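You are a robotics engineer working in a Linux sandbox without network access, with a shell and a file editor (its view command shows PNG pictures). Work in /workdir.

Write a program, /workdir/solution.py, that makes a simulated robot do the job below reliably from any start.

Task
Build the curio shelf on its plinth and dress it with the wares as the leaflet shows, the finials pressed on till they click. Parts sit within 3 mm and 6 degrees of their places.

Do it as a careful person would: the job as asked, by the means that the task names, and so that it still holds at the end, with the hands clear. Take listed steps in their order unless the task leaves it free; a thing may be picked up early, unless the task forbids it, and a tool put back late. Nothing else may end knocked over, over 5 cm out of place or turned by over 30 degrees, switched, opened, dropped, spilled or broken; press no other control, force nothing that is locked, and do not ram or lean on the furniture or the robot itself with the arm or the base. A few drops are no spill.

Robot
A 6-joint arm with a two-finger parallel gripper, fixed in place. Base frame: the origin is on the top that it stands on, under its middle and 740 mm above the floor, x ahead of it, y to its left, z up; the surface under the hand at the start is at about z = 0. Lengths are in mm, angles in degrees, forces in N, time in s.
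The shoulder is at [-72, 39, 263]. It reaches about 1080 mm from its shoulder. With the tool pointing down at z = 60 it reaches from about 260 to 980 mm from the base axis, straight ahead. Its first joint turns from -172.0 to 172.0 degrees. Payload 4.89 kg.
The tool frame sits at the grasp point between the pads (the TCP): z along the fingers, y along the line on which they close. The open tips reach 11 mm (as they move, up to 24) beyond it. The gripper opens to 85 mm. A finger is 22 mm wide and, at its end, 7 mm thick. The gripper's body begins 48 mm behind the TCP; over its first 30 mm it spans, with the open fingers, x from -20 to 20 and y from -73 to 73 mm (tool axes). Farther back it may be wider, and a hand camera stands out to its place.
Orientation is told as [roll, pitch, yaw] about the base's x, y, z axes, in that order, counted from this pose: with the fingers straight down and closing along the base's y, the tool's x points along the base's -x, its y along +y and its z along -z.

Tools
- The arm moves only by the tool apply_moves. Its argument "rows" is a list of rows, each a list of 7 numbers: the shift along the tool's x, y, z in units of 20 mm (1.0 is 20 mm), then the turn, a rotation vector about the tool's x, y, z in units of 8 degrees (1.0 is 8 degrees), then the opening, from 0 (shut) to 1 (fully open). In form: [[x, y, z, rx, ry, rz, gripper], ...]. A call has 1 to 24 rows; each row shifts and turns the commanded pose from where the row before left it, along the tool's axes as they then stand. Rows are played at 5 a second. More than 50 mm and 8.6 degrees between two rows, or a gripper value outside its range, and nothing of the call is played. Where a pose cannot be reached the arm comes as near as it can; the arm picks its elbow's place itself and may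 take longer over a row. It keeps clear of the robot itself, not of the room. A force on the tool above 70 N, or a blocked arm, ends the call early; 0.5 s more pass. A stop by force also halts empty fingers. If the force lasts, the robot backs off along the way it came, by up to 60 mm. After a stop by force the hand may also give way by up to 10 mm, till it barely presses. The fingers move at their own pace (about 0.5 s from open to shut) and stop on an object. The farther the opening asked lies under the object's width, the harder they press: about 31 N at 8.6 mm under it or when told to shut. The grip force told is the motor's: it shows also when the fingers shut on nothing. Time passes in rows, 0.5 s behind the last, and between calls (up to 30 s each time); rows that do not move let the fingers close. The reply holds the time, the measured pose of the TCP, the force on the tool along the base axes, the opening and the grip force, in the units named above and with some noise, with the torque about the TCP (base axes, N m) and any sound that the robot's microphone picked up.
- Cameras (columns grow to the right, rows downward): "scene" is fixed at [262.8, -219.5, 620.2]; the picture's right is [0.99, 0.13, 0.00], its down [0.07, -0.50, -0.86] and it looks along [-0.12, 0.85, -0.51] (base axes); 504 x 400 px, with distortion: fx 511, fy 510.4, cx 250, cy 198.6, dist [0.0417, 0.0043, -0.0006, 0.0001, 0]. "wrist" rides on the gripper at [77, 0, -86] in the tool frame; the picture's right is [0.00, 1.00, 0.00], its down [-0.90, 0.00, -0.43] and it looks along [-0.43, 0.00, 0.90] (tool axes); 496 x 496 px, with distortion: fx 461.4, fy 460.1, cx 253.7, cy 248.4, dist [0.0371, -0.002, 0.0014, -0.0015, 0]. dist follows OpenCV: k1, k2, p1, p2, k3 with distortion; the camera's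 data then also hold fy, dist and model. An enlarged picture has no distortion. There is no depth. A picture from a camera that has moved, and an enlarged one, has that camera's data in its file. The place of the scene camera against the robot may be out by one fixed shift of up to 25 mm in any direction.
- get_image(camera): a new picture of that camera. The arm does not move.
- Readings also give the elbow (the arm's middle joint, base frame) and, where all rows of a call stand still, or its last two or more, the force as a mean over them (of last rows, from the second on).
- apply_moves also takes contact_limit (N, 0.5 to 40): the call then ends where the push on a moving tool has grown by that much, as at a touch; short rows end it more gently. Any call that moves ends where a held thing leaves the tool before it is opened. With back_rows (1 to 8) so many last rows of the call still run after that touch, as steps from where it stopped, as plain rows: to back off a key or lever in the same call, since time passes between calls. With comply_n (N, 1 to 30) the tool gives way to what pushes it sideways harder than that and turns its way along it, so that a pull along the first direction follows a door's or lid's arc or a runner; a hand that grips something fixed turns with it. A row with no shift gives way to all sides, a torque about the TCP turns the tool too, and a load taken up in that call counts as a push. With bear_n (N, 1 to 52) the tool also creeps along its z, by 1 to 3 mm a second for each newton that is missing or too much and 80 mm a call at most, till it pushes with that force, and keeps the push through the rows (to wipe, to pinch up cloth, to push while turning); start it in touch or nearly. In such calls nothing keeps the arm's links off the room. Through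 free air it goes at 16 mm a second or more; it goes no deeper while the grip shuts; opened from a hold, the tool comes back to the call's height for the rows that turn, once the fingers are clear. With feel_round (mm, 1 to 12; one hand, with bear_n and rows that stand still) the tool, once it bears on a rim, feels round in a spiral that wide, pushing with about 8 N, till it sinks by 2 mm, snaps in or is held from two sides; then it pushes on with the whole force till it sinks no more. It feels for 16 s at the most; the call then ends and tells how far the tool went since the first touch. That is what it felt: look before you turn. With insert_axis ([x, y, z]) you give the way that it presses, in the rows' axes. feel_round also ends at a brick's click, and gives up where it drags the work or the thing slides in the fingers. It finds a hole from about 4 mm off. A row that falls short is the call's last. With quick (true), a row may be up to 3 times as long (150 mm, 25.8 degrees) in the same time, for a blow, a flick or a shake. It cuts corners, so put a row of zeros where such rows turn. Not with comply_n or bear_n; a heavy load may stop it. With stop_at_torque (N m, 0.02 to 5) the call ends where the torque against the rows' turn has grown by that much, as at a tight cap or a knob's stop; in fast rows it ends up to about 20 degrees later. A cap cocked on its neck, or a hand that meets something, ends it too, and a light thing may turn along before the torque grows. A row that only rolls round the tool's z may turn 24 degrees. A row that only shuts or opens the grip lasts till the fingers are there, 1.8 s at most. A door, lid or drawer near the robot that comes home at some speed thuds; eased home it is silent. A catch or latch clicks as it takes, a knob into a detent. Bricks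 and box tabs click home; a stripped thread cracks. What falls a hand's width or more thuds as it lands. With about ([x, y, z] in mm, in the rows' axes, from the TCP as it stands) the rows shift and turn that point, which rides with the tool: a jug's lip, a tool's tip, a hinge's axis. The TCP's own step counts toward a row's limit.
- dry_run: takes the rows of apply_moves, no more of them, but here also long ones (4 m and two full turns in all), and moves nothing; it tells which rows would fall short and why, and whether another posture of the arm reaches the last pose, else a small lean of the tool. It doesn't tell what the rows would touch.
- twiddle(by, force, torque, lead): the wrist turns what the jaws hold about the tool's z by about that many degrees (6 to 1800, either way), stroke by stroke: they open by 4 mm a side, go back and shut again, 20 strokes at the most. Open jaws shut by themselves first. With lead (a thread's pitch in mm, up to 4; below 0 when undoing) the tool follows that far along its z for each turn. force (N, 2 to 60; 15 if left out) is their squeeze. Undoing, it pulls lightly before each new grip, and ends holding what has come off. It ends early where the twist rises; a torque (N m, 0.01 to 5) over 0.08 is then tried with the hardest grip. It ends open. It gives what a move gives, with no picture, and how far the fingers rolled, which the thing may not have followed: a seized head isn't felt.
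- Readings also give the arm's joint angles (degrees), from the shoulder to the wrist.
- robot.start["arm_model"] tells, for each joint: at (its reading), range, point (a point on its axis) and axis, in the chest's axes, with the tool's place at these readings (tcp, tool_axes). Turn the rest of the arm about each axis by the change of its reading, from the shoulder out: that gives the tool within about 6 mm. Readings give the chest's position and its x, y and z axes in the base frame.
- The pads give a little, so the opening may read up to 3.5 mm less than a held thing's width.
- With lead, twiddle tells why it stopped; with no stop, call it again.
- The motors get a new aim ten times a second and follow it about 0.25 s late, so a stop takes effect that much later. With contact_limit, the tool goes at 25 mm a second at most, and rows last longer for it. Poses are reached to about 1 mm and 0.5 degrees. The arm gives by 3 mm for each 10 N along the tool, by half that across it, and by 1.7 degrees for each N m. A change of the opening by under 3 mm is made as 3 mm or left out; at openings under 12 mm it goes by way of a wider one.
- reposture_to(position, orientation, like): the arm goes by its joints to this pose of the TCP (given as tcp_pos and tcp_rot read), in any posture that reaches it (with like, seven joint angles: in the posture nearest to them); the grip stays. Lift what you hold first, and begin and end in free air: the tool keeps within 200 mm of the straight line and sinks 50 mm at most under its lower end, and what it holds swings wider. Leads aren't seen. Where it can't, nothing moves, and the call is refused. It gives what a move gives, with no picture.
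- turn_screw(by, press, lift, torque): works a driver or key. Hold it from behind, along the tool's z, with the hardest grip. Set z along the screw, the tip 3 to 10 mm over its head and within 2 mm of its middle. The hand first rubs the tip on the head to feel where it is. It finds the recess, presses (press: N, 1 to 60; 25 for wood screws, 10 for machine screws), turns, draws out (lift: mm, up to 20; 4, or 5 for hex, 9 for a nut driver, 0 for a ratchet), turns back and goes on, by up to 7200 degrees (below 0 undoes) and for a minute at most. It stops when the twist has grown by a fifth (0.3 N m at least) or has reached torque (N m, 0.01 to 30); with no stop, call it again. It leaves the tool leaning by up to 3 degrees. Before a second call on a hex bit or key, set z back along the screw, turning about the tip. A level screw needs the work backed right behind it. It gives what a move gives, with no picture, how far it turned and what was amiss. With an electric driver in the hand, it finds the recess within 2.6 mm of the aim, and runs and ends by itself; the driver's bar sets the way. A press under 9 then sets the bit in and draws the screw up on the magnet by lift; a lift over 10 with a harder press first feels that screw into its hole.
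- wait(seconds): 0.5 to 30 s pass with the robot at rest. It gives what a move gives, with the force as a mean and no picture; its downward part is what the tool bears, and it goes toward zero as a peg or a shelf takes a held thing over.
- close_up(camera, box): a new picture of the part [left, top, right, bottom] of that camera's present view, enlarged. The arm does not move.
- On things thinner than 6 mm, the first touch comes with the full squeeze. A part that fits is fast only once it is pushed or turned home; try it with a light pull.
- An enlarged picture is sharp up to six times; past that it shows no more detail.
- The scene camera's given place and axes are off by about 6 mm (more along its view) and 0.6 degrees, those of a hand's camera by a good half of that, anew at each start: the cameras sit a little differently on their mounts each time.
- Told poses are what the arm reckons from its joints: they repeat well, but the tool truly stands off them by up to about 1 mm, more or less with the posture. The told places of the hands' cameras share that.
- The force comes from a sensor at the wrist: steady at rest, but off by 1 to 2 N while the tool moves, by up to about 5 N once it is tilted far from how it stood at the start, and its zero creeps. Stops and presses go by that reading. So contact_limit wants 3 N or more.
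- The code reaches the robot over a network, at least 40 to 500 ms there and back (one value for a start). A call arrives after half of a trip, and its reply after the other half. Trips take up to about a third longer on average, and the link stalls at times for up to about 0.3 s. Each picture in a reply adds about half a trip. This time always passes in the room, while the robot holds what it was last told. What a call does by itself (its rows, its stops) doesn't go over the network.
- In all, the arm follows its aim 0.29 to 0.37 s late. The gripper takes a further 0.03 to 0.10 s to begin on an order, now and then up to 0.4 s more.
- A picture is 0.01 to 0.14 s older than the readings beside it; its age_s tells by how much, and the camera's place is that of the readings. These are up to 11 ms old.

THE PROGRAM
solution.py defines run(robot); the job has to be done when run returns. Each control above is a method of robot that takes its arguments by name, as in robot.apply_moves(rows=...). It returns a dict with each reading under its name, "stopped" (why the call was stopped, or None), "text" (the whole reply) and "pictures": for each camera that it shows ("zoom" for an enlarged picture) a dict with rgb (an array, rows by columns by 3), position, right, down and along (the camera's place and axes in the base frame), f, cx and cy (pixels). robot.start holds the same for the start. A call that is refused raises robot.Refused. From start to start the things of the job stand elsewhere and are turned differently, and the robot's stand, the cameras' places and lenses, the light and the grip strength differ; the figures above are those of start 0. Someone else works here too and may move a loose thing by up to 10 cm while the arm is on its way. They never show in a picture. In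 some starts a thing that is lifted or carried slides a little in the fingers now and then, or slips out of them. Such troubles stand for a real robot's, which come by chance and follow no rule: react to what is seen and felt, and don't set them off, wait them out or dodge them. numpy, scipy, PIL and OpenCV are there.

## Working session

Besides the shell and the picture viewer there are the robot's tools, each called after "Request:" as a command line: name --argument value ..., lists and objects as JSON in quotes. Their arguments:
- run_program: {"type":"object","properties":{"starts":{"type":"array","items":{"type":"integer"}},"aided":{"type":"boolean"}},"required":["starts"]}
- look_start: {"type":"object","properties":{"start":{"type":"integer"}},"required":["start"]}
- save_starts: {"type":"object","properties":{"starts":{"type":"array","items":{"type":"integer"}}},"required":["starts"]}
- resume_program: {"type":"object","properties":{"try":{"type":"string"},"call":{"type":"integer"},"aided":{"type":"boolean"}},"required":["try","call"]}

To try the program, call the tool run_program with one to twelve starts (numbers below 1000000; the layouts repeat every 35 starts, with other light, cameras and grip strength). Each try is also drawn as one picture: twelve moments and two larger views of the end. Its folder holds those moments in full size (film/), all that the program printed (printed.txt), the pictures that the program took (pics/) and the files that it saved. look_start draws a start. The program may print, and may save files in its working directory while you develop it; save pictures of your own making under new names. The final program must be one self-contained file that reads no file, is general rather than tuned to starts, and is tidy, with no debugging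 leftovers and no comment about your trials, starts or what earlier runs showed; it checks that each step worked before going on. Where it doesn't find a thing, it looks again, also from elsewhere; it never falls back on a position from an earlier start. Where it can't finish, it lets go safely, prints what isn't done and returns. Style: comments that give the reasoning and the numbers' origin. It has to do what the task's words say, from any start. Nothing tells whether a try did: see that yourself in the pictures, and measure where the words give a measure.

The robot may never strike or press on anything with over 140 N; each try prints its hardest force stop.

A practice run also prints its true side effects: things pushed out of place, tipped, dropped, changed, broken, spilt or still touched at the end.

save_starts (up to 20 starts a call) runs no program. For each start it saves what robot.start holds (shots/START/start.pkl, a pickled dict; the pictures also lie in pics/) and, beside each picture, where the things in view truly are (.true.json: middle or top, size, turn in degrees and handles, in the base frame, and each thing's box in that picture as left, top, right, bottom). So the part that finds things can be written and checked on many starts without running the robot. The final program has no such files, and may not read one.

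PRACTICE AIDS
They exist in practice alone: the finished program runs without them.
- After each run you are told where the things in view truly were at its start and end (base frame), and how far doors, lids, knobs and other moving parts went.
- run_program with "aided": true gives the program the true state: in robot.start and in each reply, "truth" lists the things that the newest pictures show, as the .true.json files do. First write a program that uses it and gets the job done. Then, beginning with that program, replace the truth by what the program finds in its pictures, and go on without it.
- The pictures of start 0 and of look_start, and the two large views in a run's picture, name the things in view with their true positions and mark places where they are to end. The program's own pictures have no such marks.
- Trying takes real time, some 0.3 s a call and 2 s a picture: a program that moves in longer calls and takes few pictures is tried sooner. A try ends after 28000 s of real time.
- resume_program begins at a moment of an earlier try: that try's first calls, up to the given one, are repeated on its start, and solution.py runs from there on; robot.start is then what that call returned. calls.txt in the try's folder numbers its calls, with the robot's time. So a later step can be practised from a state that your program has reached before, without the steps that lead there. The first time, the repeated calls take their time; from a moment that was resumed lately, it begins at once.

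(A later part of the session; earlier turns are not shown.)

```bash
cd /workdir/dev; cat e_job.py | sed -n 1,470p
```

```text
# ------------------------------------------------------------------------------------------------
# Ways to hold the parts
# ------------------------------------------------------------------------------------------------

# hold: the hand's pose in the part's frame; width: of the part between the pads; gap: of the open
# fingers; cost: what is given away next to a plain grip from above, counted in degrees of lean.
Grip = namedtuple("Grip", "cost width gap hold")

FINGER_ROOM = 16        # the fingers open this much wider than the part, half of it in tight spots
LEANS = (0, 12, -12, 24, -24, 36, -36, 45, -45, 52, -52)


def pinches(shape, T):
    """Where a part at pose T can be pinched: where it is widest, above its middle of weight.

    Each is a cost, a point and the line between the pads (in the part's frame), the part's width
    there, and how far up the pads the point should lie.
    """
    if shape in BOARDS:
        end = shape.high[0] - 13
        return [(0.7 * abs(x), (x, 0, 5), Y, 58, 8) for x in (0, 20, -20, 40, -40, end, -end)]
    if shape in UPRIGHTS:
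        top = shape.high[2] - 22
        # One that has fallen may also be taken farther down, or by its faces.
        return [(0, (0, 0, top), Y, 58, 19)] + ([] if T[2, 2] > 0.995 else (
            [(15, (0, 0, z), Y, 58, 19) for z in (top + 10, shape.middle[2], 13)]
            + [(15, (0, y, top + 3), X, 10, 8) for y in (-19, 0, 19)]))
    if shape is TEAPOT:
        return [(0.3 * abs(a), (0, 0, 24), carry(turn(Z, a), Y), 63, 17)
                for a in (0, 18, -18, 35, -35)]
    standing, fallen = (((25.8, 48, 19), (19, 46.5, 19)) if shape in CUPS else
                        ((47.5, 47, 18),) * 2 if shape is VASE else
                        ((21.3, 12, 6), (7.5, 35, 8)) if shape is LID else
                        ((12, 15, 8), (17, 15, 8)))
    height, width, inset = standing if is_upright(T) else fallen
    if is_spun(shape, T):
        return [(0, height * Z, across, width, inset) for across in ring(1, 0, 18)[:9]]
    level = unit(cross(T[2, :3], Z))
    found = [(0, height * Z, level, width, inset)]
    if shape is FINIAL:     # also end to end, or askew: the pads then turn it their way
        found += [(cost, shape.middle, carry(turn(T[2, :3], a), level), width, 6)
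                  for cost, a, width in ((20, 90, 23), (40, 28, 15), (40, -28, 15))]
    return found


def squared(shape, T, tool):
    """The pose of a part at T once the pads have shut on it."""
    if shape is not FINIAL or is_upright(T):
        return T
    middle, askew = pose(carry(T, shape.middle)), heading(T[:3, 2]) - heading(tool[:3, 1])
    return middle @ turn(Z, 45 - (askew + 45) % 90) @ inverse(middle) @ T


def grips(shape, T):
    """The grips from above on a part at pose T."""
    # The fingertips keep 1.5 mm above the table, or above the lid's dome.
    floor = max(0, lowest(shape, T)) + (13.5 if shape is LID and is_upright(T) else 1.5)
    # A part that leans on something, or on the rim of its seat, may take a shallower grip.
    level = np.abs(T[2, :3]).max() > 0.9998
    depths = (1,) if level or shape.round and not is_upright(T) else (1, 0.4, 0.1)
    # A ware that has fallen may lie close to something; it can be taken off the pads' middle too.
    asides = (0, 7, -7) if shape.round and abs(T[2, 2] - usual_rest(shape)[2, 2]) > 0.02 else (0,)
    for pinch, depth, off in itertools.product(pinches(shape, T), depths, asides):
        cost, point, across, width, inset = pinch
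        cost += 20 * (1 - depth) + 3 * abs(off)
        point, across, inset = carry(T, point), T[:3, :3] @ across, depth * inset
        for side, lean in itertools.product((1, -1), LEANS if abs(across[2]) < 0.72 else ()):
            x = unit(cross(side * across, -Z))
            steepest = pose(point, np.column_stack([x, side * across, cross(x, side * across)]))
            # Where that is too low, the point is taken nearer to the pad's lowest corner.
            sin, cos = np.sin(np.radians(lean)), np.cos(np.radians(lean))
            share = min(1, (point[2] - floor) / (inset * cos + 11 * abs(sin)))
            aside = np.clip(11 * (1 - share) * np.sign(lean) + off, -11, 11)
            tool = steepest @ turn(Y, lean) @ shift(aside, 0, share * inset - finger_reach(width))
            hold = inverse(T) @ tool
            # A camera in an upright's own plane can't tell how that has swung between the pads.
            blind = shape in UPRIGHTS and width > 10 and abs((hold @ MOUNT)[0, 3]) < 25
            for extra, gap in ((0, width + FINGER_ROOM), (15, width + FINGER_ROOM // 2)):
                if clearance(hand_skin(round(gap)), [(shape, inverse(hold))], 1) > 0.5:
                    yield Grip(cost + extra + 25 * blind, width, round(gap), hold)


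def upper_face(T):
    """The normal of that face of a flat part at pose T which looks up most."""
    return max(np.vstack([T[:3, :3].T, -T[:3, :3].T]), key=lambda normal: normal[2])


def face_normal(shape, T):
    """The normal of that broad face of a flat part at pose T which doesn't look down."""
    normal = T[:3, 0 if shape in UPRIGHTS else 2]
    return normal * np.copysign(1, normal[2])


def toppled(shape, T):
    """The pose of a flat part at T once it lies on a broad face on the table."""
    normal, middle = face_normal(shape, T), carry(T, shape.middle)
    laid = turn(unit(cross(normal, Z)), angle_between(normal, Z)) @ pose(axes=T[:3, :3])
    laid = laid @ shift(*-shape.middle)
    return shift(*middle[:2], -lowest(shape, laid)) @ laid


def fingertips_at(point, yaw, lean):
    """The hand's pose that has the lowest edge of the shut fingers, 22 mm wide, at a point."""
    return hand_pose(point, yaw, lean) @ shift(11 * np.sign(lean), 0, -finger_reach(0))


def touches(shape, T):
    """Poses in which the shut fingertips rest on a flat part at pose T, the plainest first."""
    body = carry(T, shape.solids[0])
    face = body[np.argsort(body @ upper_face(T))[4:]]
    middle = face.mean(0)
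    points = {tuple((0.4 * (a + b) + 0.2 * middle).round(1)) for a in face for b in face}
    tools = [fingertips_at(point, yaw, lean)
             for point in points for yaw in range(0, 360, 30) for lean in LEANS[:9]]
    return sorted(tools, key=lambda U: awkwardness(U) + 0.2 * np.linalg.norm(U[:3, 3] - middle))


def pushes(shape, T, way):
    """Yields poses of the shut fingers behind a part at pose T, each with its gap to the part."""
    skin, middle = carry(T, shape.skin), carry(T, shape.middle)
    behind = middle - way * (((middle - skin) @ way).max() + 8)
    # Low down a push tips nothing over; higher up the fingers can stand over plinth or rack.
    low, top = max(0, skin[:, 2].min()), skin[:, 2].max()
    heights = [z for z in (low + 3, 0.55 * low + 0.45 * top, 26) if low + 3 <= z < top - 3]
    if shape in BOARDS + UPRIGHTS and abs(way @ face_normal(shape, T)) > 0.7:
        heights = [top - 10]        # one that stands on its edge is to fall flat
    tools = [fingertips_at((*behind[:2], z), heading(way) + yaw, lean)
             for z in heights for yaw in range(0, 360, 45) for lean in LEANS[:9]]
    for tool in sorted(tools, key=lambda U: awkwardness(U) + U[2, 3]):
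        for back in range(0, 40, 4):
            U = shift(*-back * way) @ tool
            coming_down = np.vstack([carry(raised(U, h), hand_skin(0)) for h in (0, 12, 24)])
            if clearance(coming_down, [(shape, T)], 6) > 4:
                yield U, back + 8
                break


def lean_of(tool):
    return np.degrees(np.arccos(max(-1, min(-tool[2, 2], 1))))


def awkwardness(tool):
    """Least roll at the wrist keeps the camera on the robot's side, and the moves short."""
    return lean_of(tool) / 2 + 3 * abs(posture(tool)[5])


def drawn_back(tool, shape, T):
    """The pose from which to go for a grip: the fingertips 25 mm clear of the part, 55 at least."""
    top = -carry(inverse(tool) @ T, shape.corners)[:, 2].min()
    return tool @ shift(0, 0, -np.clip(top + 45, 55, 85))


def entry_depth(shape):
    """How far above its seat a part first meets what guides it in."""
    return (9 if shape in BOARDS + UPRIGHTS else PIN_HEIGHT if shape is FINIAL
            else 8.5 if shape is LID else RECESS_DEPTH)


# ------------------------------------------------------------------------------------------------
# The job
# ------------------------------------------------------------------------------------------------

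ATTEMPTS = 14           # for each part, the moves that only turn it or put it aside included


class Job(Bench):
    """Plans, takes and places the parts, one after another."""

    def __init__(self, arm):
        super().__init__(arm)
        self.taken = None   # the grip last taken
        self.tried = []     # the hand's poses in the grips taken so far on the present part
        self.shoved = []    # and for each push or draw: its kind, where the part lay, and which way
        self.sway = np.eye(4)   # how far the joints' play has let the top board stray

    # ---- Planning

    def grip_room(self, part, grip, T):
        """The least room for the hand at a grip on the part at pose T, and going in and out."""
        tool = T @ grip.hold
        shut = carry(tool, hand_skin(round(grip.width)))
        if min(shut[:, 2].min(), carry(tool, hand_skin(grip.gap))[:, 2].min()) < 0.5:
            return -np.inf
        poses = [tool, *line(tool, drawn_back(tool, part.shape, T), 25), raised(tool, 30)]
        slack = min(arm_at(U)[1] for U in poses)
        if slack < 3:
            return -np.inf
        obstacles = self.obstacles(part)
        # Nor may the fingers catch a neighbour as they shut.
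        return min(slack - 1, hand_clearance(poses, grip.gap, obstacles),
                   clearance(shut, obstacles, 9) + 1)

    def grip_has_ways(self, part, grip, T):
        """Whether the hand can come and go at a grip on the part at pose T, with and without it."""
        tool, obstacles = T @ grip.hold, self.obstacles(part)
        load = carry(inverse(grip.hold), part.shape.skin)
        return (self.has_way(raised(tool, 30), grip.width, load, obstacles) and self.has_way(
            drawn_back(tool, part.shape, T), grip.gap, NO_LOAD, obstacles + [(part.shape, T)]))

    def best_move(self, part, start, goals, steepest=55, accept=lambda goal: True):
        """The best grip that takes the part from start to one of the goals, and that goal; or None.

        A start of None stands for the grip in which the part is held now.
        """
        choice = ([self.taken._replace(cost=0, hold=inverse(self.grip))] if start is None
                  else list(grips(part.shape, start)))
        places = [*goals, start]

        @functools.cache
        def drawback(g, p):
            """What a tight or hidden place adds to the cost."""
            room = self.grip_room(part, choice[g], places[p])
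            return np.inf if room < 2 else 2 * max(0, 9 - room) + 40 * (
                1 - self.sight(part, places[p], places[p] @ choice[g].hold))

        @functools.cache
        def has_ways(g, p):
            return self.grip_has_ways(part, choice[g], places[p])

        options = []
        for g, grip in enumerate(choice):
            cost = grip.cost
            if start is not None:
                tool = start @ grip.hold
                tries = sum(np.linalg.norm(difference(T, tool)) < 22 for T in self.tried)
                cost += awkwardness(tool) + 40 * tries if tries < 3 else np.inf
            options += [(cost + awkwardness(goal @ grip.hold), g, p) for p, goal in enumerate(goals)
                        if lean_of(goal @ grip.hold) < steepest]
        best, least_cost = None, np.inf
        for cost, g, p in sorted(options):
            ends = [p] if start is None else [-1, p]
            for end in ends:
                cost += drawback(g, end) if cost < least_cost else 0
            if cost < least_cost and all(has_ways(g, end) for end in ends) and accept(goals[p]):
                best, least_cost = (choice[g], goals[p]), cost
        return best

    def move_home(self, part, start):
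        # A finial is pressed on along the fingers, so it has to be stood up first.
        steepest = 30 if part.shape is FINIAL else 55
        return self.best_move(part, start, like_poses(part.shape, self.seat(part)), steepest)

    def parking(self, part, rest):
        """Lists of poses in which the part could be put down so, the better lists first."""
        if part.shape in UPRIGHTS and is_upright(rest):     # a tenon is too thin to stand on
            return [like_poses(part.shape, part.stand)]
        obstacles = self.obstacles(part)
        return [[T for T in (shift(*spot) @ turn(Z, yaw) @ rest for yaw in range(0, 360, 30))
                 if clearance(carry(T, part.shape.skin), obstacles) > 10]
                for spot in self.free_spots(part)]

    def move_aside(self, part, start, turns=1):
        """A move to a free spot from where the part can go home, or be stood up first; or None."""
        shape = part.shape
        (axis, tilt), (lying, rolling) = tilt_of(shape, start), tilts(shape)
        ways = [np.eye(4)] if turns or tilt > 5 else []
        # The hand can turn a part by about 100 degrees next to the table; it rolls the rest itself.
        if rolling and tilt > 55:
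            axes = (ring(1, 0, 9) if is_spun(shape, start)
                    else [axis, -axis] if tilt > 170 else [axis])
            ways += [resting(shape, a, min(tilt, rolling)) for a in axes]
        if turns and tilt > 5:
            ways += [resting(shape, axis, lying)]
            if shape in UPRIGHTS and abs(start[2, 1]) > 0.7:    # on its long edge, as it is now
                ways += [resting(shape, X, 90 * np.sign(start[2, 1]))]
        known = {}

        def leads_on(goal):
            if 5 < tilt_of(shape, goal)[1] < rolling + 1:
                return True
            key = tuple(goal[:3, 3 if is_spun(shape, goal) else slice(None)].round(1).flat)
            if key not in known:
                with self.imagining(self.ahead_of(part)):
                    known[key] = self.move_home(part, goal) or self.move_aside(part, goal, 0)
            return known[key]
        for goals in (goals for rest in ways for goals in self.parking(part, rest)):
            move = self.best_move(part, start, goals, accept=leads_on)
            if move:
                return move
        return None

    @contextlib.contextmanager
    def imagining(self, placed=(), gone=()):
        """Plans as if some parts were in their places already, and others out of the way."""
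        before = [(p, p.pose, p.done) for p in (*placed, *gone)]
        for p in placed:
            p.pose, p.done = self.plinth.pose @ p.place, True
        for p in gone:
            p.pose = None
        try:
            yield
        finally:
            for p, T, done in before:
                p.pose, p.done = T, done

    def ahead_of(self, part):
        return [p for p in self.parts[:self.parts.index(part)] if not p.done]

    def best_room(self, part, T):
        """The most room that any grip has on the part at pose T; 5 mm are as good as more."""
        most = 0
        for grip in grips(part.shape, T):
            room = min(5, self.grip_room(part, grip, T))
            if room > max(most, 2) and self.grip_has_ways(part, grip, T):
                most = room
                if most == 5:
                    break
        return most

    def best_slide(self, part, margin=0):
        """How to draw or push a part to where it can be taken, with a margin round it; or None."""
        shape, obstacles = part.shape, self.obstacles(part)
        if lowest(shape, part.pose) > 35:       # it may come down from plinth or rack, no farther
            return None

        def has_room(poses):
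            return min(arm_at(T)[1] for T in poses) > 4 and hand_clearance(poses, 0, obstacles) > 3

        def has_path(T, by):
            ends = [raised(U, 30) for U in (T, shift(*by) @ T)]
            return (has_room([T]) and has_room(line(T, shift(*by) @ T, 15) + ends)
                    and all(self.has_way(U, 0, NO_LOAD, obstacles) for U in ends))

        def has_failed(kind, way):
            return any(kind == k and apart(T, part.pose) < 15 and way @ w > 0.8
                       for k, T, w in self.shoved)

        def frees(by):
            """Whether the part comes to lie flat by the shift, or can be taken after it."""
            goal = shift(*by) @ part.pose
            if flat_part and (propped or abs(unit(by) @ face_normal(shape, goal)) > 0.7):
                if clearance(carry(toppled(shape, goal), shape.skin), obstacles) > 3:
                    return True
            return (clearance(skin + by, obstacles) > (margin or least)
                    and self.best_room(part, goal) == 5)

        flat_part, skin = shape in BOARDS + UPRIGHTS, carry(part.pose, shape.skin)
        propped = np.abs(part.pose[2, :3]).max() < 0.995 or lowest(shape, part.pose) > 4
        least = min(clearance(skin, obstacles), 6) - 1
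        on_top = [T for T in (touches(shape, part.pose) if flat_part else ())
                  if has_room([T, raised(T, 30)])
                  and clearance(carry(T, hand_skin(0)), [(shape, part.pose)]) > -1]
        # Fingertips that are drawn down a slope slip, unless they bear where the part is propped.
        half_way_up = carry(part.pose, shape.solids[0])[:, 2].mean() + 7
        high_up = [T for T in on_top if carry(T, hand_skin(0))[:, 2].min() > half_way_up]
        ways = carry(turn(Z, heading(part.pose[:3, 2 if shape in UPRIGHTS else 0])), ring(1, 0, 16))
        # A board that leans on the plinth may have to go its whole length and half of the plinth's.
        for length, way in itertools.product((25, 45, 70, 100, 140, 190, 250, 310), ways):
            by = length * way
            goal = shift(*by) @ part.pose
            if (inside(self.outline, goal[:3, 3]) > 40
                    and all(clearance(skin + s, obstacles) > least for s in np.linspace(0, by, 20))
                    and frees(by)):
                for T in on_top if way @ upper_face(part.pose) < 0.12 else high_up:
                    if not has_failed(self.draw, way) and has_path(T, by):
                        return functools.partial(self.draw, part, T, by)
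                for T, slack in () if has_failed(self.push, way) else pushes(shape, part.pose, way):
                    if has_path(T, by + slack * way):
                        return functools.partial(self.push, part, T, by + slack * way, goal)
        return None

    def blockers(self, part):
        """The one or two loose neighbours without which the part could be taken or slid."""
        skin = carry(part.pose, part.shape.skin)
        near = sorted((p for p in self.loose() if p is not part),
                      key=lambda p: cdist(skin, carry(p.pose, p.shape.skin)).min())[:3]
        for gone in itertools.chain(*(itertools.combinations(near, count) for count in (1, 2))):
            with self.imagining(gone=gone):
                freed = self.best_room(part, part.pose) or self.best_slide(part)
            if freed:
                return gone
        return ()

    def intruders(self, part, margin):
        """The parts that lie astray within so many mm of the place of the part that is due."""
        skin = np.vstack([carry(raised(self.seat(part), h), part.shape.skin) for h in (0, 20)])
        return [p for p in self.parts if p is not part and not p.done and p.pose is not None
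                and clearance(skin, [(p.shape, p.pose)], margin) < margin and not self.sits_well(p)]

    def clear_away(self, parts):
        """A step that gets one of these parts out of the way; or None."""
        for part in parts:
            if move := self.move_aside(part, part.pose):
                return functools.partial(self.bring, part, *move, self.put_aside)
            if slide := self.best_slide(part, 40):
                return slide
        return None

    def next_check(self):
        """A step to make sure of a jolted ware, while a hand can still get at it; or None."""
        for ware in (p for p in self.parts if p.done and p.jolted):
            with self.imagining(gone=[p for p in self.parts if not p.done]):
                ware.jolted = self.best_room(ware, ware.pose) > 0
            if ware.jolted:
                return (self.clear_away(self.intruders(ware, 10))
                        or functools.partial(self.check_again, ware))
        return None

    def next_step(self, part):
        """What is to be done for the part now, as a function to call; or None."""
        due = not self.ahead_of(part)
        if not due:
            # The outstretched arm lies low, so the shelf may come to cut it off from a far part.
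            with self.imagining(self.ahead_of(part)):
                later = self.best_room(part, part.pose)
            if later == 5 or later and later > self.best_room(part, part.pose) - 1:
                return None
        elif step := self.clear_away(self.intruders(part, 10)) or self.next_check():
            return step
        elif move := self.move_home(part, part.pose):
            return functools.partial(self.bring, part, *move, self.put_home)
        if move := self.move_aside(part, part.pose):
            return functools.partial(self.bring, part, *move, self.put_aside)
        room = self.best_room(part, part.pose)
        # Where a grip has room and still leads nowhere, the hand lacks it at the other end, or
        # the part has to get out into the open.
        if due and room and (step := self.clear_away(self.intruders(part, 50))):
            return step
        if (due or room < 5) and (slide := self.best_slide(part, 0 if room < 5 else 40)):
            return slide
        return None if room else self.clear_away(self.blockers(part))

    # ---- Keeping track

    def refit(self, part, view, shaded=False):
        """Updates the pose of a part at rest from a picture; False if it isn't there."""
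        T, shape = part.pose, part.shape
        found = track(view, shape, T, lambda slide: on_level(
            T, 0.7, 0.3, 1.5 * slide, np.degrees(1.5 * slide / shape.radius)), self.things(part))
        dbg(' refit',part.name,difference(T,found.pose),*found[1:])
        if merit(found) > GOOD_MERIT:
            part.pose = nearest_like(shape, found.pose, T)
        # In the hand's shade a poor fit means little.
        return merit(found) > (0.1 if shaded else part.least_merit()) or found.seen < 40

    def confirm(self, part, shaded=False):
        """Takes a new look at the part that the hand is going for: someone may have moved it."""
        if not self.refit(part, self.arm.look(part.shape, part.pose), shaded):
            part.lose()
            raise Trouble(f"the {part.name} isn't where it was")

    def see_held(self, view):
        """Updates how the held part sits in the fingers: it may have sagged or swung."""
        part, pads = self.held, view.tool @ shift(0, 0, 8)
        T, farthest = view.tool @ self.grip, 50 if self.arm.gap < self.taken.width - 6 else 15
        rivals = [raised(pads @ turn(Y, swing) @ inverse(pads) @ T, -sag)
                  for sag in range(0, farthest, 7) for swing in (0, -12, 12) if sag or swing]
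        if part.shape in WARES:     # the round rim of its seat looks much like a ware's outline
            rims = (carry(U, rim) for shape, U in self.things(part)
                    for rim, normal in shape.rims if normal[2] > 0)
            view = view.without(r for r in rims if np.linalg.norm(r.mean(0) - T[:3, 3]) < 50)
        # A round thing's tilt shows so little that a wrong one may fit better than the true one.
        found = track(view, part.shape, T,
                      lambda slide: in_fingers(part.shape, self.grip, 0.8 * slide),
                      self.things(part), rivals, 0.88 if part.shape in BOARDS + UPRIGHTS else 0.6)
        dbg(' held',difference(T,found.pose),*found[1:])
        if found.seen < 15:
            return
        if found.support < (0.6 if part.shape in BOARDS else 0.35):
            raise Trouble(f"the {part.name} doesn't show in the fingers as it should")
        self.grip = inverse(view.tool) @ found.pose

    def see_shelf(self, view):
        """Updates the pose of the plinth, and of all that stands on it, from its woodwork."""
        (wood, shape), T = self.woodwork(), self.plinth.pose
        found = track(view, shape, T, lambda slide: on_level(T, 0.5, 0.05, slide, 0.4 * slide),
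                      self.things(*wood))
        dbg(' shelf',difference(T,found.pose),*found[1:])
        if found.seen < 150:        # a board in the hand can hide nearly all of it
            return
```

```bash
cd /workdir/dev; cat e_job.py | sed -n 471,903p
```

```text
        if found.support < 0.55:    # in its place it scores over 0.7
            self.shelf_lost = True
            raise Trouble("the shelf isn't where it was")
        self.move_shelf(found.pose)

    def seat(self, part, view=None):
        """The pose at which the part belongs, on what bears it as the picture shows that."""
        if view:
            self.see_shelf(view)
        bearers = [p for p in self.parts if p.done and p.place[2, 3] < part.place[2, 3]
                   and p.shape in (*BOARDS, TEAPOT)]
        if part.shape in BOARDS or not bearers:
            return self.plinth.pose @ part.place
        bearer = bearers[-1]
        if view:
            found = fit([view], bearer.shape, bearer.pose, (1, 1, 0.4, 0.1, 0.1, 0.5),
                        self.things(bearer), 2)
            dbg(' bearer',difference(bearer.pose,found.pose),*found[1:])
            bearer.pose = found.pose if merit(found) > GOOD_MERIT else bearer.pose
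        T = bearer.pose @ inverse(bearer.place) @ part.place
        if part.shape in WARES:     # the joints' play adds up; a ware's own can make up for some
            plumb = self.plinth.pose @ inverse(self.sway) @ part.place
            play = 1.2 if part.shape is TEAPOT else 0.6     # under half of what its seat leaves it
            T[:2, 3] += np.clip(0.6 * (plumb - T)[:2, 3], -play, play)
        return flat(T, T[2, 3])

    def measure_sway(self):
        """Measures the top board against the plinth, from all sides; from above it hides that."""
        top = next(p for p in self.parts if p.shape is TOP_BOARD)
        views = self.look_from_sides(carry(self.plinth.pose, 100 * Z), 400)
        foot, head = (fit(views, p.shape, p.pose, on_level(p.pose, 2, 0.1, 3, 1), self.things(p), 3)
                      for p in (self.plinth, top))
        dbg('SWAY',len(views),(inverse(foot.pose) @ head.pose - top.place)[:3, 3],*foot[1:],*head[1:])
        if len(views) > 2 and min(merit(foot), merit(head)) > 0.55:
            self.sway = shift(*(inverse(foot.pose) @ head.pose - top.place)[:2, 3], 0)

    def check_again(self, ware):
        """Looks closely at a placed ware: from afar, one that has hopped onto the rim of its seat
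        looks much like one that sits in it."""
        shape, T, ware.jolted = ware.shape, ware.pose, False
        middle = carry(T, shape.middle)
        views = self.look_from_sides(middle, 230 + shape.radius, shape, T)
        fits = self.search_anyhow(views, shape, middle, 20, [T], self.things(ware))
        if fits and merit(fits[0]) > 0.58:
            ware.pose = right_way_up(shape, levelled(shape, fits[0].pose))
            ware.done = self.sits_well(ware)
            ware.refound = not ware.done
        dbg('AGAIN',ware.name,ware.done,difference(T,nearest_like(shape,ware.pose,T)),[merit(f) for f in fits[:1]])

    def look_round(self, part):
        """Makes sure that the part, and all that could have been put beside it, haven't moved."""
        middle = pose(carry(part.pose, part.shape.middle))
        if not self.face(middle[:3, 3], 400):
            return
        view = self.arm.look()
        for p in [p for p in self.loose() if apart(p.pose, middle) < 250]:
            if not self.refit(p, view):
                close = self.inspect(p, p.pose)
                if merit(close) > p.least_merit():
                    p.pose = close.pose
                else:
                    p.lose()
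        if apart(self.plinth.pose, middle) < 300 and self.upset([self.plinth], [view]):
            self.find_shelf()

    # ---- Taking

    def take(self, part, grip):
        arm, shape = self.arm, part.shape
        tool = part.pose @ grip.hold
        self.tried.append(tool)
        arm.opening = grip.gap
        self.travel(drawn_back(tool, shape, part.pose), [tool, raised(tool, 30)])
        self.confirm(part)
        tool = part.pose @ grip.hold
        back = drawn_back(tool, shape, part.pose)
        self.follow(line(arm.aim, back, 10) + line(back, tool @ shift(0, 0, -45), 15))
        if self.move(tool, 4, contact_limit=5):
            raise Trouble(f"the fingers met something on their way to the {part.name}")
        self.confirm(part, shaded=True)
        dbg(' at grip',difference(part.pose@grip.hold,arm.tool))
        if apart(part.pose @ grip.hold, arm.tool) > 1.5:
            self.move(part.pose @ grip.hold, 2, contact_limit=5)
        arm.set_fingers(0)
        dbg(' gap',arm.gap,grip.width,arm.force)
        # The pads give by up to 3.5 mm.
        if not -5 < arm.gap - grip.width < 3:
            arm.set_fingers(grip.gap)
            raise Trouble(f"the fingers didn't close on the {part.name} as they should")
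        self.held, self.taken, part.refound = part, grip, False
        self.grip = inverse(arm.tool) @ squared(shape, part.pose, arm.tool)
        if part.stand is not None and apart(part.pose, part.stand) < 10:
            part.stand = part.pose
        # Slowly while a tenon or a rim may still catch.
        out, clear = raised(arm.aim, 12), raised(arm.aim, 30)
        self.follow(line(arm.aim, out, 3) + line(out, clear, 9) + [clear])
        self.see_held(arm.look(shape, arm.tool @ self.grip))

    def reach_for(self, part, tool, by):
        """Brings the shut fingers to pose tool at the part, ready to go on by a shift."""
        touch = inverse(part.pose) @ tool
        height = max(30, carry(part.pose, part.shape.corners)[:, 2].max() - tool[2, 3])
        dbg('== slide',part.name,part.pose[:3,3],tool[:3,3],by,np.degrees(posture(tool)[3:]).round())
        self.arm.opening = 0
        self.travel(raised(tool, height), [tool, shift(*by) @ tool])
        self.confirm(part)
        tool = part.pose @ touch
        if self.move(tool, 5, contact_limit=5):
            raise Trouble(f"the fingers met something on their way to the {part.name}")
        return tool

    def push(self, part, tool, by, goal):
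        """Pushes a part along with the side of the fingers. It may turn or roll as it goes."""
        self.shoved.append((self.push, part.pose, unit(by)))
        tool = self.reach_for(part, tool, by)
        self.move(shift(*by) @ tool, 4, contact_limit=6)
        part.pose = goal
        self.move(pose(30 * Z - 4 * unit(by)) @ self.arm.aim, 5)
        part.lose()

    def draw(self, part, tool, by):
        """Draws a flat part along with the fingertips: rubber holds wood better than wood does."""
        arm, height = self.arm, 3
        self.shoved.append((self.draw, part.pose, unit(by)))
        tool = raised(self.reach_for(part, raised(tool, height), by), -height)
        rest = arm.force
        for T in [tool] * 5 + line(tool, shift(*by) @ tool, 5):
            push = arm.force - rest
            dbg('  slide',height,(arm.tool-tool)[:3,3],push)
            height += np.clip(0.2 * (push[2] - 7), -2, 1)       # 7 N; the arm gives 0.3 mm for each
            if np.hypot(*push[:2]) > 10 or self.follow([raised(T, height)]):
                break
        part.pose = shift(*(arm.tool - tool)[:2, 3], 0) @ part.pose
        self.move(raised(arm.aim, 30 - height), 5)

    # ---- Placing

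    def line_up(self, locate, height):
        """Brings the held part to height mm over the pose that locate(view) gives it.

        Returns the hand's pose that seats it. Part and seat are measured in the same picture,
        so the errors of camera and arm drop out.
        """
        for look in range(4):
            view = self.arm.look()
            self.see_held(view)
            now = view.tool @ self.grip
            seat = nearest_like(self.held.shape, locate(view), now)
            tool, miss = seat @ inverse(self.grip), difference(raised(seat, height), now)
            dbg(' miss',miss)
            # The hand itself comes to rest up to 0.7 mm off its aim.
            if look and np.hypot(*miss[:2]) < 1 and np.abs(miss[3:]).max() < 0.8:
                break
            if self.room([raised(tool, height)]) < 0:
                raise Trouble(f"the {self.held.name} has slid too far in the fingers")
            self.follow(line(self.arm.aim, raised(tool, height), 6, 3) + [raised(tool, height)])
        return tool

    def feel_down(self, tool, seated):
        """Lowers the hand to pose tool by feel, giving way where a chamfer leads the part aside.

        Returns whether it got to under seated mm from there. Some 5 N on a board's free end would
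        tip it up, so the push is kept under 4 N; the arm gives by about 0.3 mm for each newton.
        """
        arm, heights = self.arm, []
        self.follow([arm.aim] * 3)
        rest = arm.force
        while len(heights) < 6 or heights[-6] - heights[-1] > 0.5:
            push = arm.force - rest
            heights.append(arm.tool[2, 3] - tool[2, 3])
            if push[2]>1 or np.hypot(*push[:2])>.6: dbg('  feel',heights[-1],tool[:3,:3].T@(arm.tool-tool)[:3,3],tool[:3,:3].T@push)
            if heights[-1] < -1 or heights[-1] < seated and push[2] > 2:
                break
            if self.held.shape in WARES and push[2] < 1.5:
                # Nothing guides a ware on its way, and the force's noise would lead it astray.
                aside = 0.5 * (tool - arm.tool)[:2, 3]
            else:
                aside = np.clip(0.35 * push[:2], -0.6, 0.6) * (np.hypot(*push[:2]) > 0.5)
            self.follow([shift(*aside, np.clip(0.4 * (push[2] - 3.8), -1.2, 0.5)) @ arm.aim] * 3)
        dbg(' down',heights[-1],difference(tool,arm.tool),arm.force-rest,len(heights))
        return heights[-1] < seated

    def lower(self, locate):
        """Lets the held part down into its seat; where it catches, again a little to one side."""
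        part = self.held
        above = entry_depth(part.shape) + 3
        for dx, dy in ((0, 0), (0, 0), (2, 0), (-2, 0), (0, 2), (0, -2)):
            tool = self.line_up(locate, above) @ self.grip @ shift(dx, dy, 0) @ inverse(self.grip)
            self.move(raised(tool, above), 3)
            # A finial's last millimetres need the firm push; a lid that catches stays 5 mm up.
            if self.feel_down(tool, 4 if part.shape in (FINIAL, LID) else 2):
                return
            self.move(raised(self.arm.aim, 10), 3)
        self.shelf_lost = True
        raise Trouble(f"the {part.name} doesn't go into its place")

    def press(self, part, offset):
        """Presses a finial onto its pin with one fingertip, and returns whether it clicked.

        It stands outside the uprights, where a push of 8 N tips the boards up. So the hand is
        rolled till the other fingertip hangs 3 mm over the top board's middle, to hold that down.
        A push beside the axis would cant the finial and jam it, and a rolled fingertip bears with
        its inner edge: that edge is put on the axis, or offset mm outside it.
        """
        arm, top = self.arm, carry(part.pose, FINIAL.high * Z)
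        outward = heading(self.plinth.pose[:3, 0] * (part.place[0, 3] + 20))
        roll = np.degrees(np.arcsin((FINIAL.high[2] + RECESS_DEPTH - 3) / (FULL_GAP + 7.5)))
        tools = [hand_pose(top, outward - 90 * side) @ turn(X, -side * roll)
                 @ shift(0, side * (offset - FULL_GAP / 2), -finger_reach(FULL_GAP))
                 for side in (1, -1)]
        arm.set_fingers(FULL_GAP)
        tool = min(tools, key=lambda T: abs(posture(T)[5]) + 10 * (self.room([raised(T, 15)]) < 5))
        self.travel(raised(tool, 25), [tool])
        self.move(raised(tool, 3), 6, contact_limit=5)
        fingertip, clicks, rest = carry(inverse(tool), top), arm.clicks, arm.force[2]
        # Each step adds some 2.5 N, which both tips share; the click takes about 14 on the finial.
        for _ in range(30):
            # The arm gives sideways too: keep over the pin.
            stray = (top - carry(arm.tool, fingertip))[:2]
            self.follow([shift(*0.6 * stray, -1.5) @ arm.aim])
            if arm.clicks > clicks or arm.force[2] - rest > 42:
                break
        dbg(' press',offset,arm.force[2]-rest,arm.clicks-clicks)
        eased = raised(tool, 3)
        self.follow(line(arm.aim, eased, 1.5) + line(eased, raised(tool, 30), 9))
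        return arm.clicks > clicks

    def let_go(self):
        """Opens the fingers and draws them back along their own line."""
        arm, part = self.arm, self.held
        part.pose, self.held = arm.tool @ self.grip, None
        arm.set_fingers(self.taken.gap)
        self.move(drawn_back(arm.aim, part.shape, part.pose), 10)

    def put_home(self, part, goal):
        """Puts the held part in its place on the shelf, and checks that it sits there."""
        arm, shape = self.arm, part.shape
        hover = raised(goal @ inverse(self.grip), entry_depth(shape) + SAG + 8)
        if shape in BOARDS:
            # A board hides what is under it, so the shelf is measured from beside it.
            sides = [hover @ shift(0, y, 0) for y in (-60, 60)]
            self.travel(max(sides, key=lambda T: self.room([T])))
            view = arm.look()
            self.see_held(view)
            self.see_shelf(view)
            seat = nearest_like(shape, self.seat(part), goal)
            self.move(raised(seat, entry_depth(shape) + SAG + 8) @ inverse(self.grip), 15)
        else:
            self.travel(hover)
        self.lower(lambda view: self.seat(part, view))
        self.let_go()

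        view = arm.look()
        seat, spin = self.seat(part, view), 7 if shape is TEAPOT else 2
        found = track(view, shape, seat,
                      lambda slide: on_level(seat, slide, slide, 2 * slide, spin * slide),
                      self.things(part), [seat @ turn(axis, 9) for axis in (X, -X, Y, -Y)])
        part.pose = nearest_like(shape, found.pose, seat)
        dbg(' placed',difference(seat, part.pose),*found[1:])
        if merit(found) < part.least_merit() or not self.sits_well(part):
            part.lose()
            raise Trouble(f"the {part.name} doesn't seem to sit well")
        self.finish(part)

    def sits_well(self, part):
        seat = self.seat(part)
        miss = np.abs(difference(seat, nearest_like(part.shape, part.pose, seat)))
        if part.shape in BOARDS + UPRIGHTS:
            # Slots leave no choice of place, but a tenon may catch.
            return np.hypot(*miss[:2]) < 3 and miss[2] < 2 and miss[3:].max() < 1.5
        if part.shape is LID:
            # Nor does the teapot's mouth; caught on its rim the lid stays 2 mm up and leans.
            return np.hypot(*miss[:2]) < 3 and miss[2] < 2.5 and miss[3:].max() < 3.5
        # The task allows 3 mm and 6 degrees; the rest is left for the errors of measuring.
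        return np.hypot(*miss[:2]) < 2 and miss[2] < 3 and miss[3:].max() < 3.5

    def finish(self, part):
        """Marks a part that sits in its place as done; a finial only once it has clicked."""
        part.pose, part.refound = nearest_like(part.shape, part.pose, self.seat(part)), False
        if part.shape is FINIAL:
            part.pose = self.seat(part)
            if not any(self.press(part, offset) for offset in (0.3, 1.5, -1)):
                raise Trouble(f"the {part.name} didn't click")
        part.done = True
        # Pressing the finials on racks the shelf by up to the play of its four storeys of joints.
        if part.shape is FINIAL and all(p.done for p in self.parts if p.shape is FINIAL):
            self.measure_sway()

    def put_aside(self, part, goal):
        """Puts the held part down at a pose on the table, or in the rack."""
        arm = self.arm
        self.travel(raised(goal @ inverse(self.grip), 45))
        if goal[2, 3] > 10 and part.shape in UPRIGHTS:
            self.lower(lambda view: goal)
        else:
            with contextlib.suppress(Trouble):      # however it sits, the touch will tell
                self.see_held(arm.look(part.shape, arm.tool @ self.grip))
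            tool = nearest_like(part.shape, goal, arm.aim @ self.grip) @ inverse(self.grip)
            near = raised(tool, 6)
            self.follow(line(arm.aim, near, 4) + line(near, raised(tool, -2), 1.5), contact_limit=4)
            dbg(' aside',difference(tool,self.arm.tool),self.arm.force)
        self.let_go()
        part.pose = nearest_like(part.shape, goal, part.pose)
        rolls = 3 < tilt_of(part.shape, goal)[1] < tilts(part.shape)[0] - 3
        if rolls or not self.refit(part, arm.look(part.shape, part.pose)):
            part.lose()

    def put_down(self):
        """Rids the hand of the part that it holds, standing it up if that can be done."""
        part, shape = self.held, self.held.shape
        with contextlib.suppress(Trouble):
            self.see_held(self.arm.look())
        standing, lying = (Y, 0), (tilt_of(shape, self.arm.tool @ self.grip)[0], tilts(shape)[0])
        # Failing those, more or less as it hangs from a plumb hand: it then settles by itself.
        axis, tilt = tilt_of(shape, hand_pose((0, 0, 0), 0) @ self.grip)
        for rest in (standing, lying, (axis, tilt / 3), (axis, tilt)):
            for goals in self.parking(part, resting(shape, *rest)):
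                move = self.best_move(part, None, goals, 62)
                if move:
                    with contextlib.suppress(Trouble):
                        self.put_aside(part, move[1])
                    if not self.held:
                        return
                    self.back_off()
        raise Trouble(f"there is no place to put down the {part.name}")

    def back_off(self):
        """Draws the hand back: with a load straight up, with bare fingers along their line."""
        aim = self.arm.aim
        self.move(raised(aim, 20) if self.held else aim @ shift(0, 0, -45), 5, contact_limit=15)

    # ---- The whole

    def bring(self, part, grip, goal, put):
        dbg('==',part.name,put.__name__,part.pose[:3,3],goal[:3,3],np.degrees(posture(part.pose@grip.hold)[3:]).round(),np.degrees(posture(goal@grip.hold)[3:]).round())
        self.take(part, grip)
        put(part, goal)

    def advance(self, part):
        """One try at getting the part into its place, or to where it can be taken better."""
        if self.shelf_lost:
            self.find_shelf()
        if self.held:
            self.put_down()
        if part in self.loose():
            self.look_round(part)
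        # The part that is due gets a second search; the others may yet turn up.
        while lost := [p for p in self.parts if p.pose is None and p.searches < 1 + (p is part)]:
            self.find_again(lost[0])
        due = not self.ahead_of(part)
        if part.pose is None:
            if due:
                raise DeadEnd(f"the {part.name} is not to be seen")
        elif part.refound and due and self.sits_well(part):
            self.finish(part)
        elif step := self.next_step(part):
            step()
        elif due and part.refound:
            raise DeadEnd(f"there is no way to take the {part.name}")
        elif due:
            part.lose()
            raise Trouble(f"the {part.name} needs a closer look")

    def work_on(self, part, finished, attempts):
        """Tries so often at most to get on with the part, till finished() is true."""
        self.tried, self.shoved = [], []
        for _ in range(attempts):
            if finished():
                return
            dbgsnap(self)
            try:
                self.advance(part)
            except DeadEnd:
                raise
            except Exception as trouble:    # a fit that breaks down may well work on new pictures
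                dbg('TROUBLE',trouble,'' if isinstance(trouble,Trouble) else 'CRASH '+traceback.format_exc())
                print(f"Trying again: {trouble}.")
                with contextlib.suppress(Trouble):
                    self.back_off()

    def needs_help(self, part):
        """Whether something has to be done now for a part that is due later."""
        return self.held or (not part.searches if part.pose is None else self.next_step(part))

    def inspect_shelf(self):
        """Looks into the finished shelf from its front and its back."""
        middle = carry(self.plinth.pose, 110 * Z)
        front = heading(self.plinth.pose[:3, 1]) - heading(middle - WAIST)
        views = [self.arm.look() for yaw in (front, front + 180)
                 if self.face(middle, 400, yaw + np.array([0, 25, -25, 50, -50]), (-35, -20, 0))]
        dbg('inspect',len(views))
        for part in self.upset(self.parts, views):
            dbg('UPSET',part.name)
            part.lose()

    def build(self):
        # A part that has been upset is due again, so there may be more rounds than parts.
        for _ in range(len(self.parts) + 8):
            part = next((p for p in self.parts if not p.done), None)
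            if part is None:
                return
            for later in self.loose():
                self.work_on(later, lambda: later is part or not self.needs_help(later), 5)
            self.work_on(part, lambda: part.done or self.ahead_of(part), ATTEMPTS)
            if not (part.done or self.ahead_of(part)):
                raise DeadEnd(f"the {part.name} couldn't be put in its place")
            if all(p.done for p in self.parts):
                self.inspect_shelf()

    def withdraw(self):
        """Leaves the hand empty and high up."""
        with contextlib.suppress(Trouble):
            if self.held:
                self.put_down()
        with contextlib.suppress(Trouble):
            if self.held:       # for want of a better place, on whatever is under it
                self.move(raised(self.arm.aim, -self.arm.aim[2, 3]), 5, contact_limit=4)
                self.let_go()
        with contextlib.suppress(Trouble):
            self.travel(hand_pose(self.point(500, 430), self.bearing))


def run(robot):
    job = Job(Arm(robot))
    try:
        job.survey()
        job.build()
    except Exception as reason:     # whatever stops the work, the hand has to end empty and clear
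        dbg('STOP','' if isinstance(reason,DeadEnd) else 'CRASH '+traceback.format_exc())
        print(f"Stopping: {reason}.")
    job.withdraw()
    missing = [p.name for p in job.parts if not p.done]
    print(f"Not in place: {', '.join(missing)}." if missing else "The shelf is built and dressed.")
```

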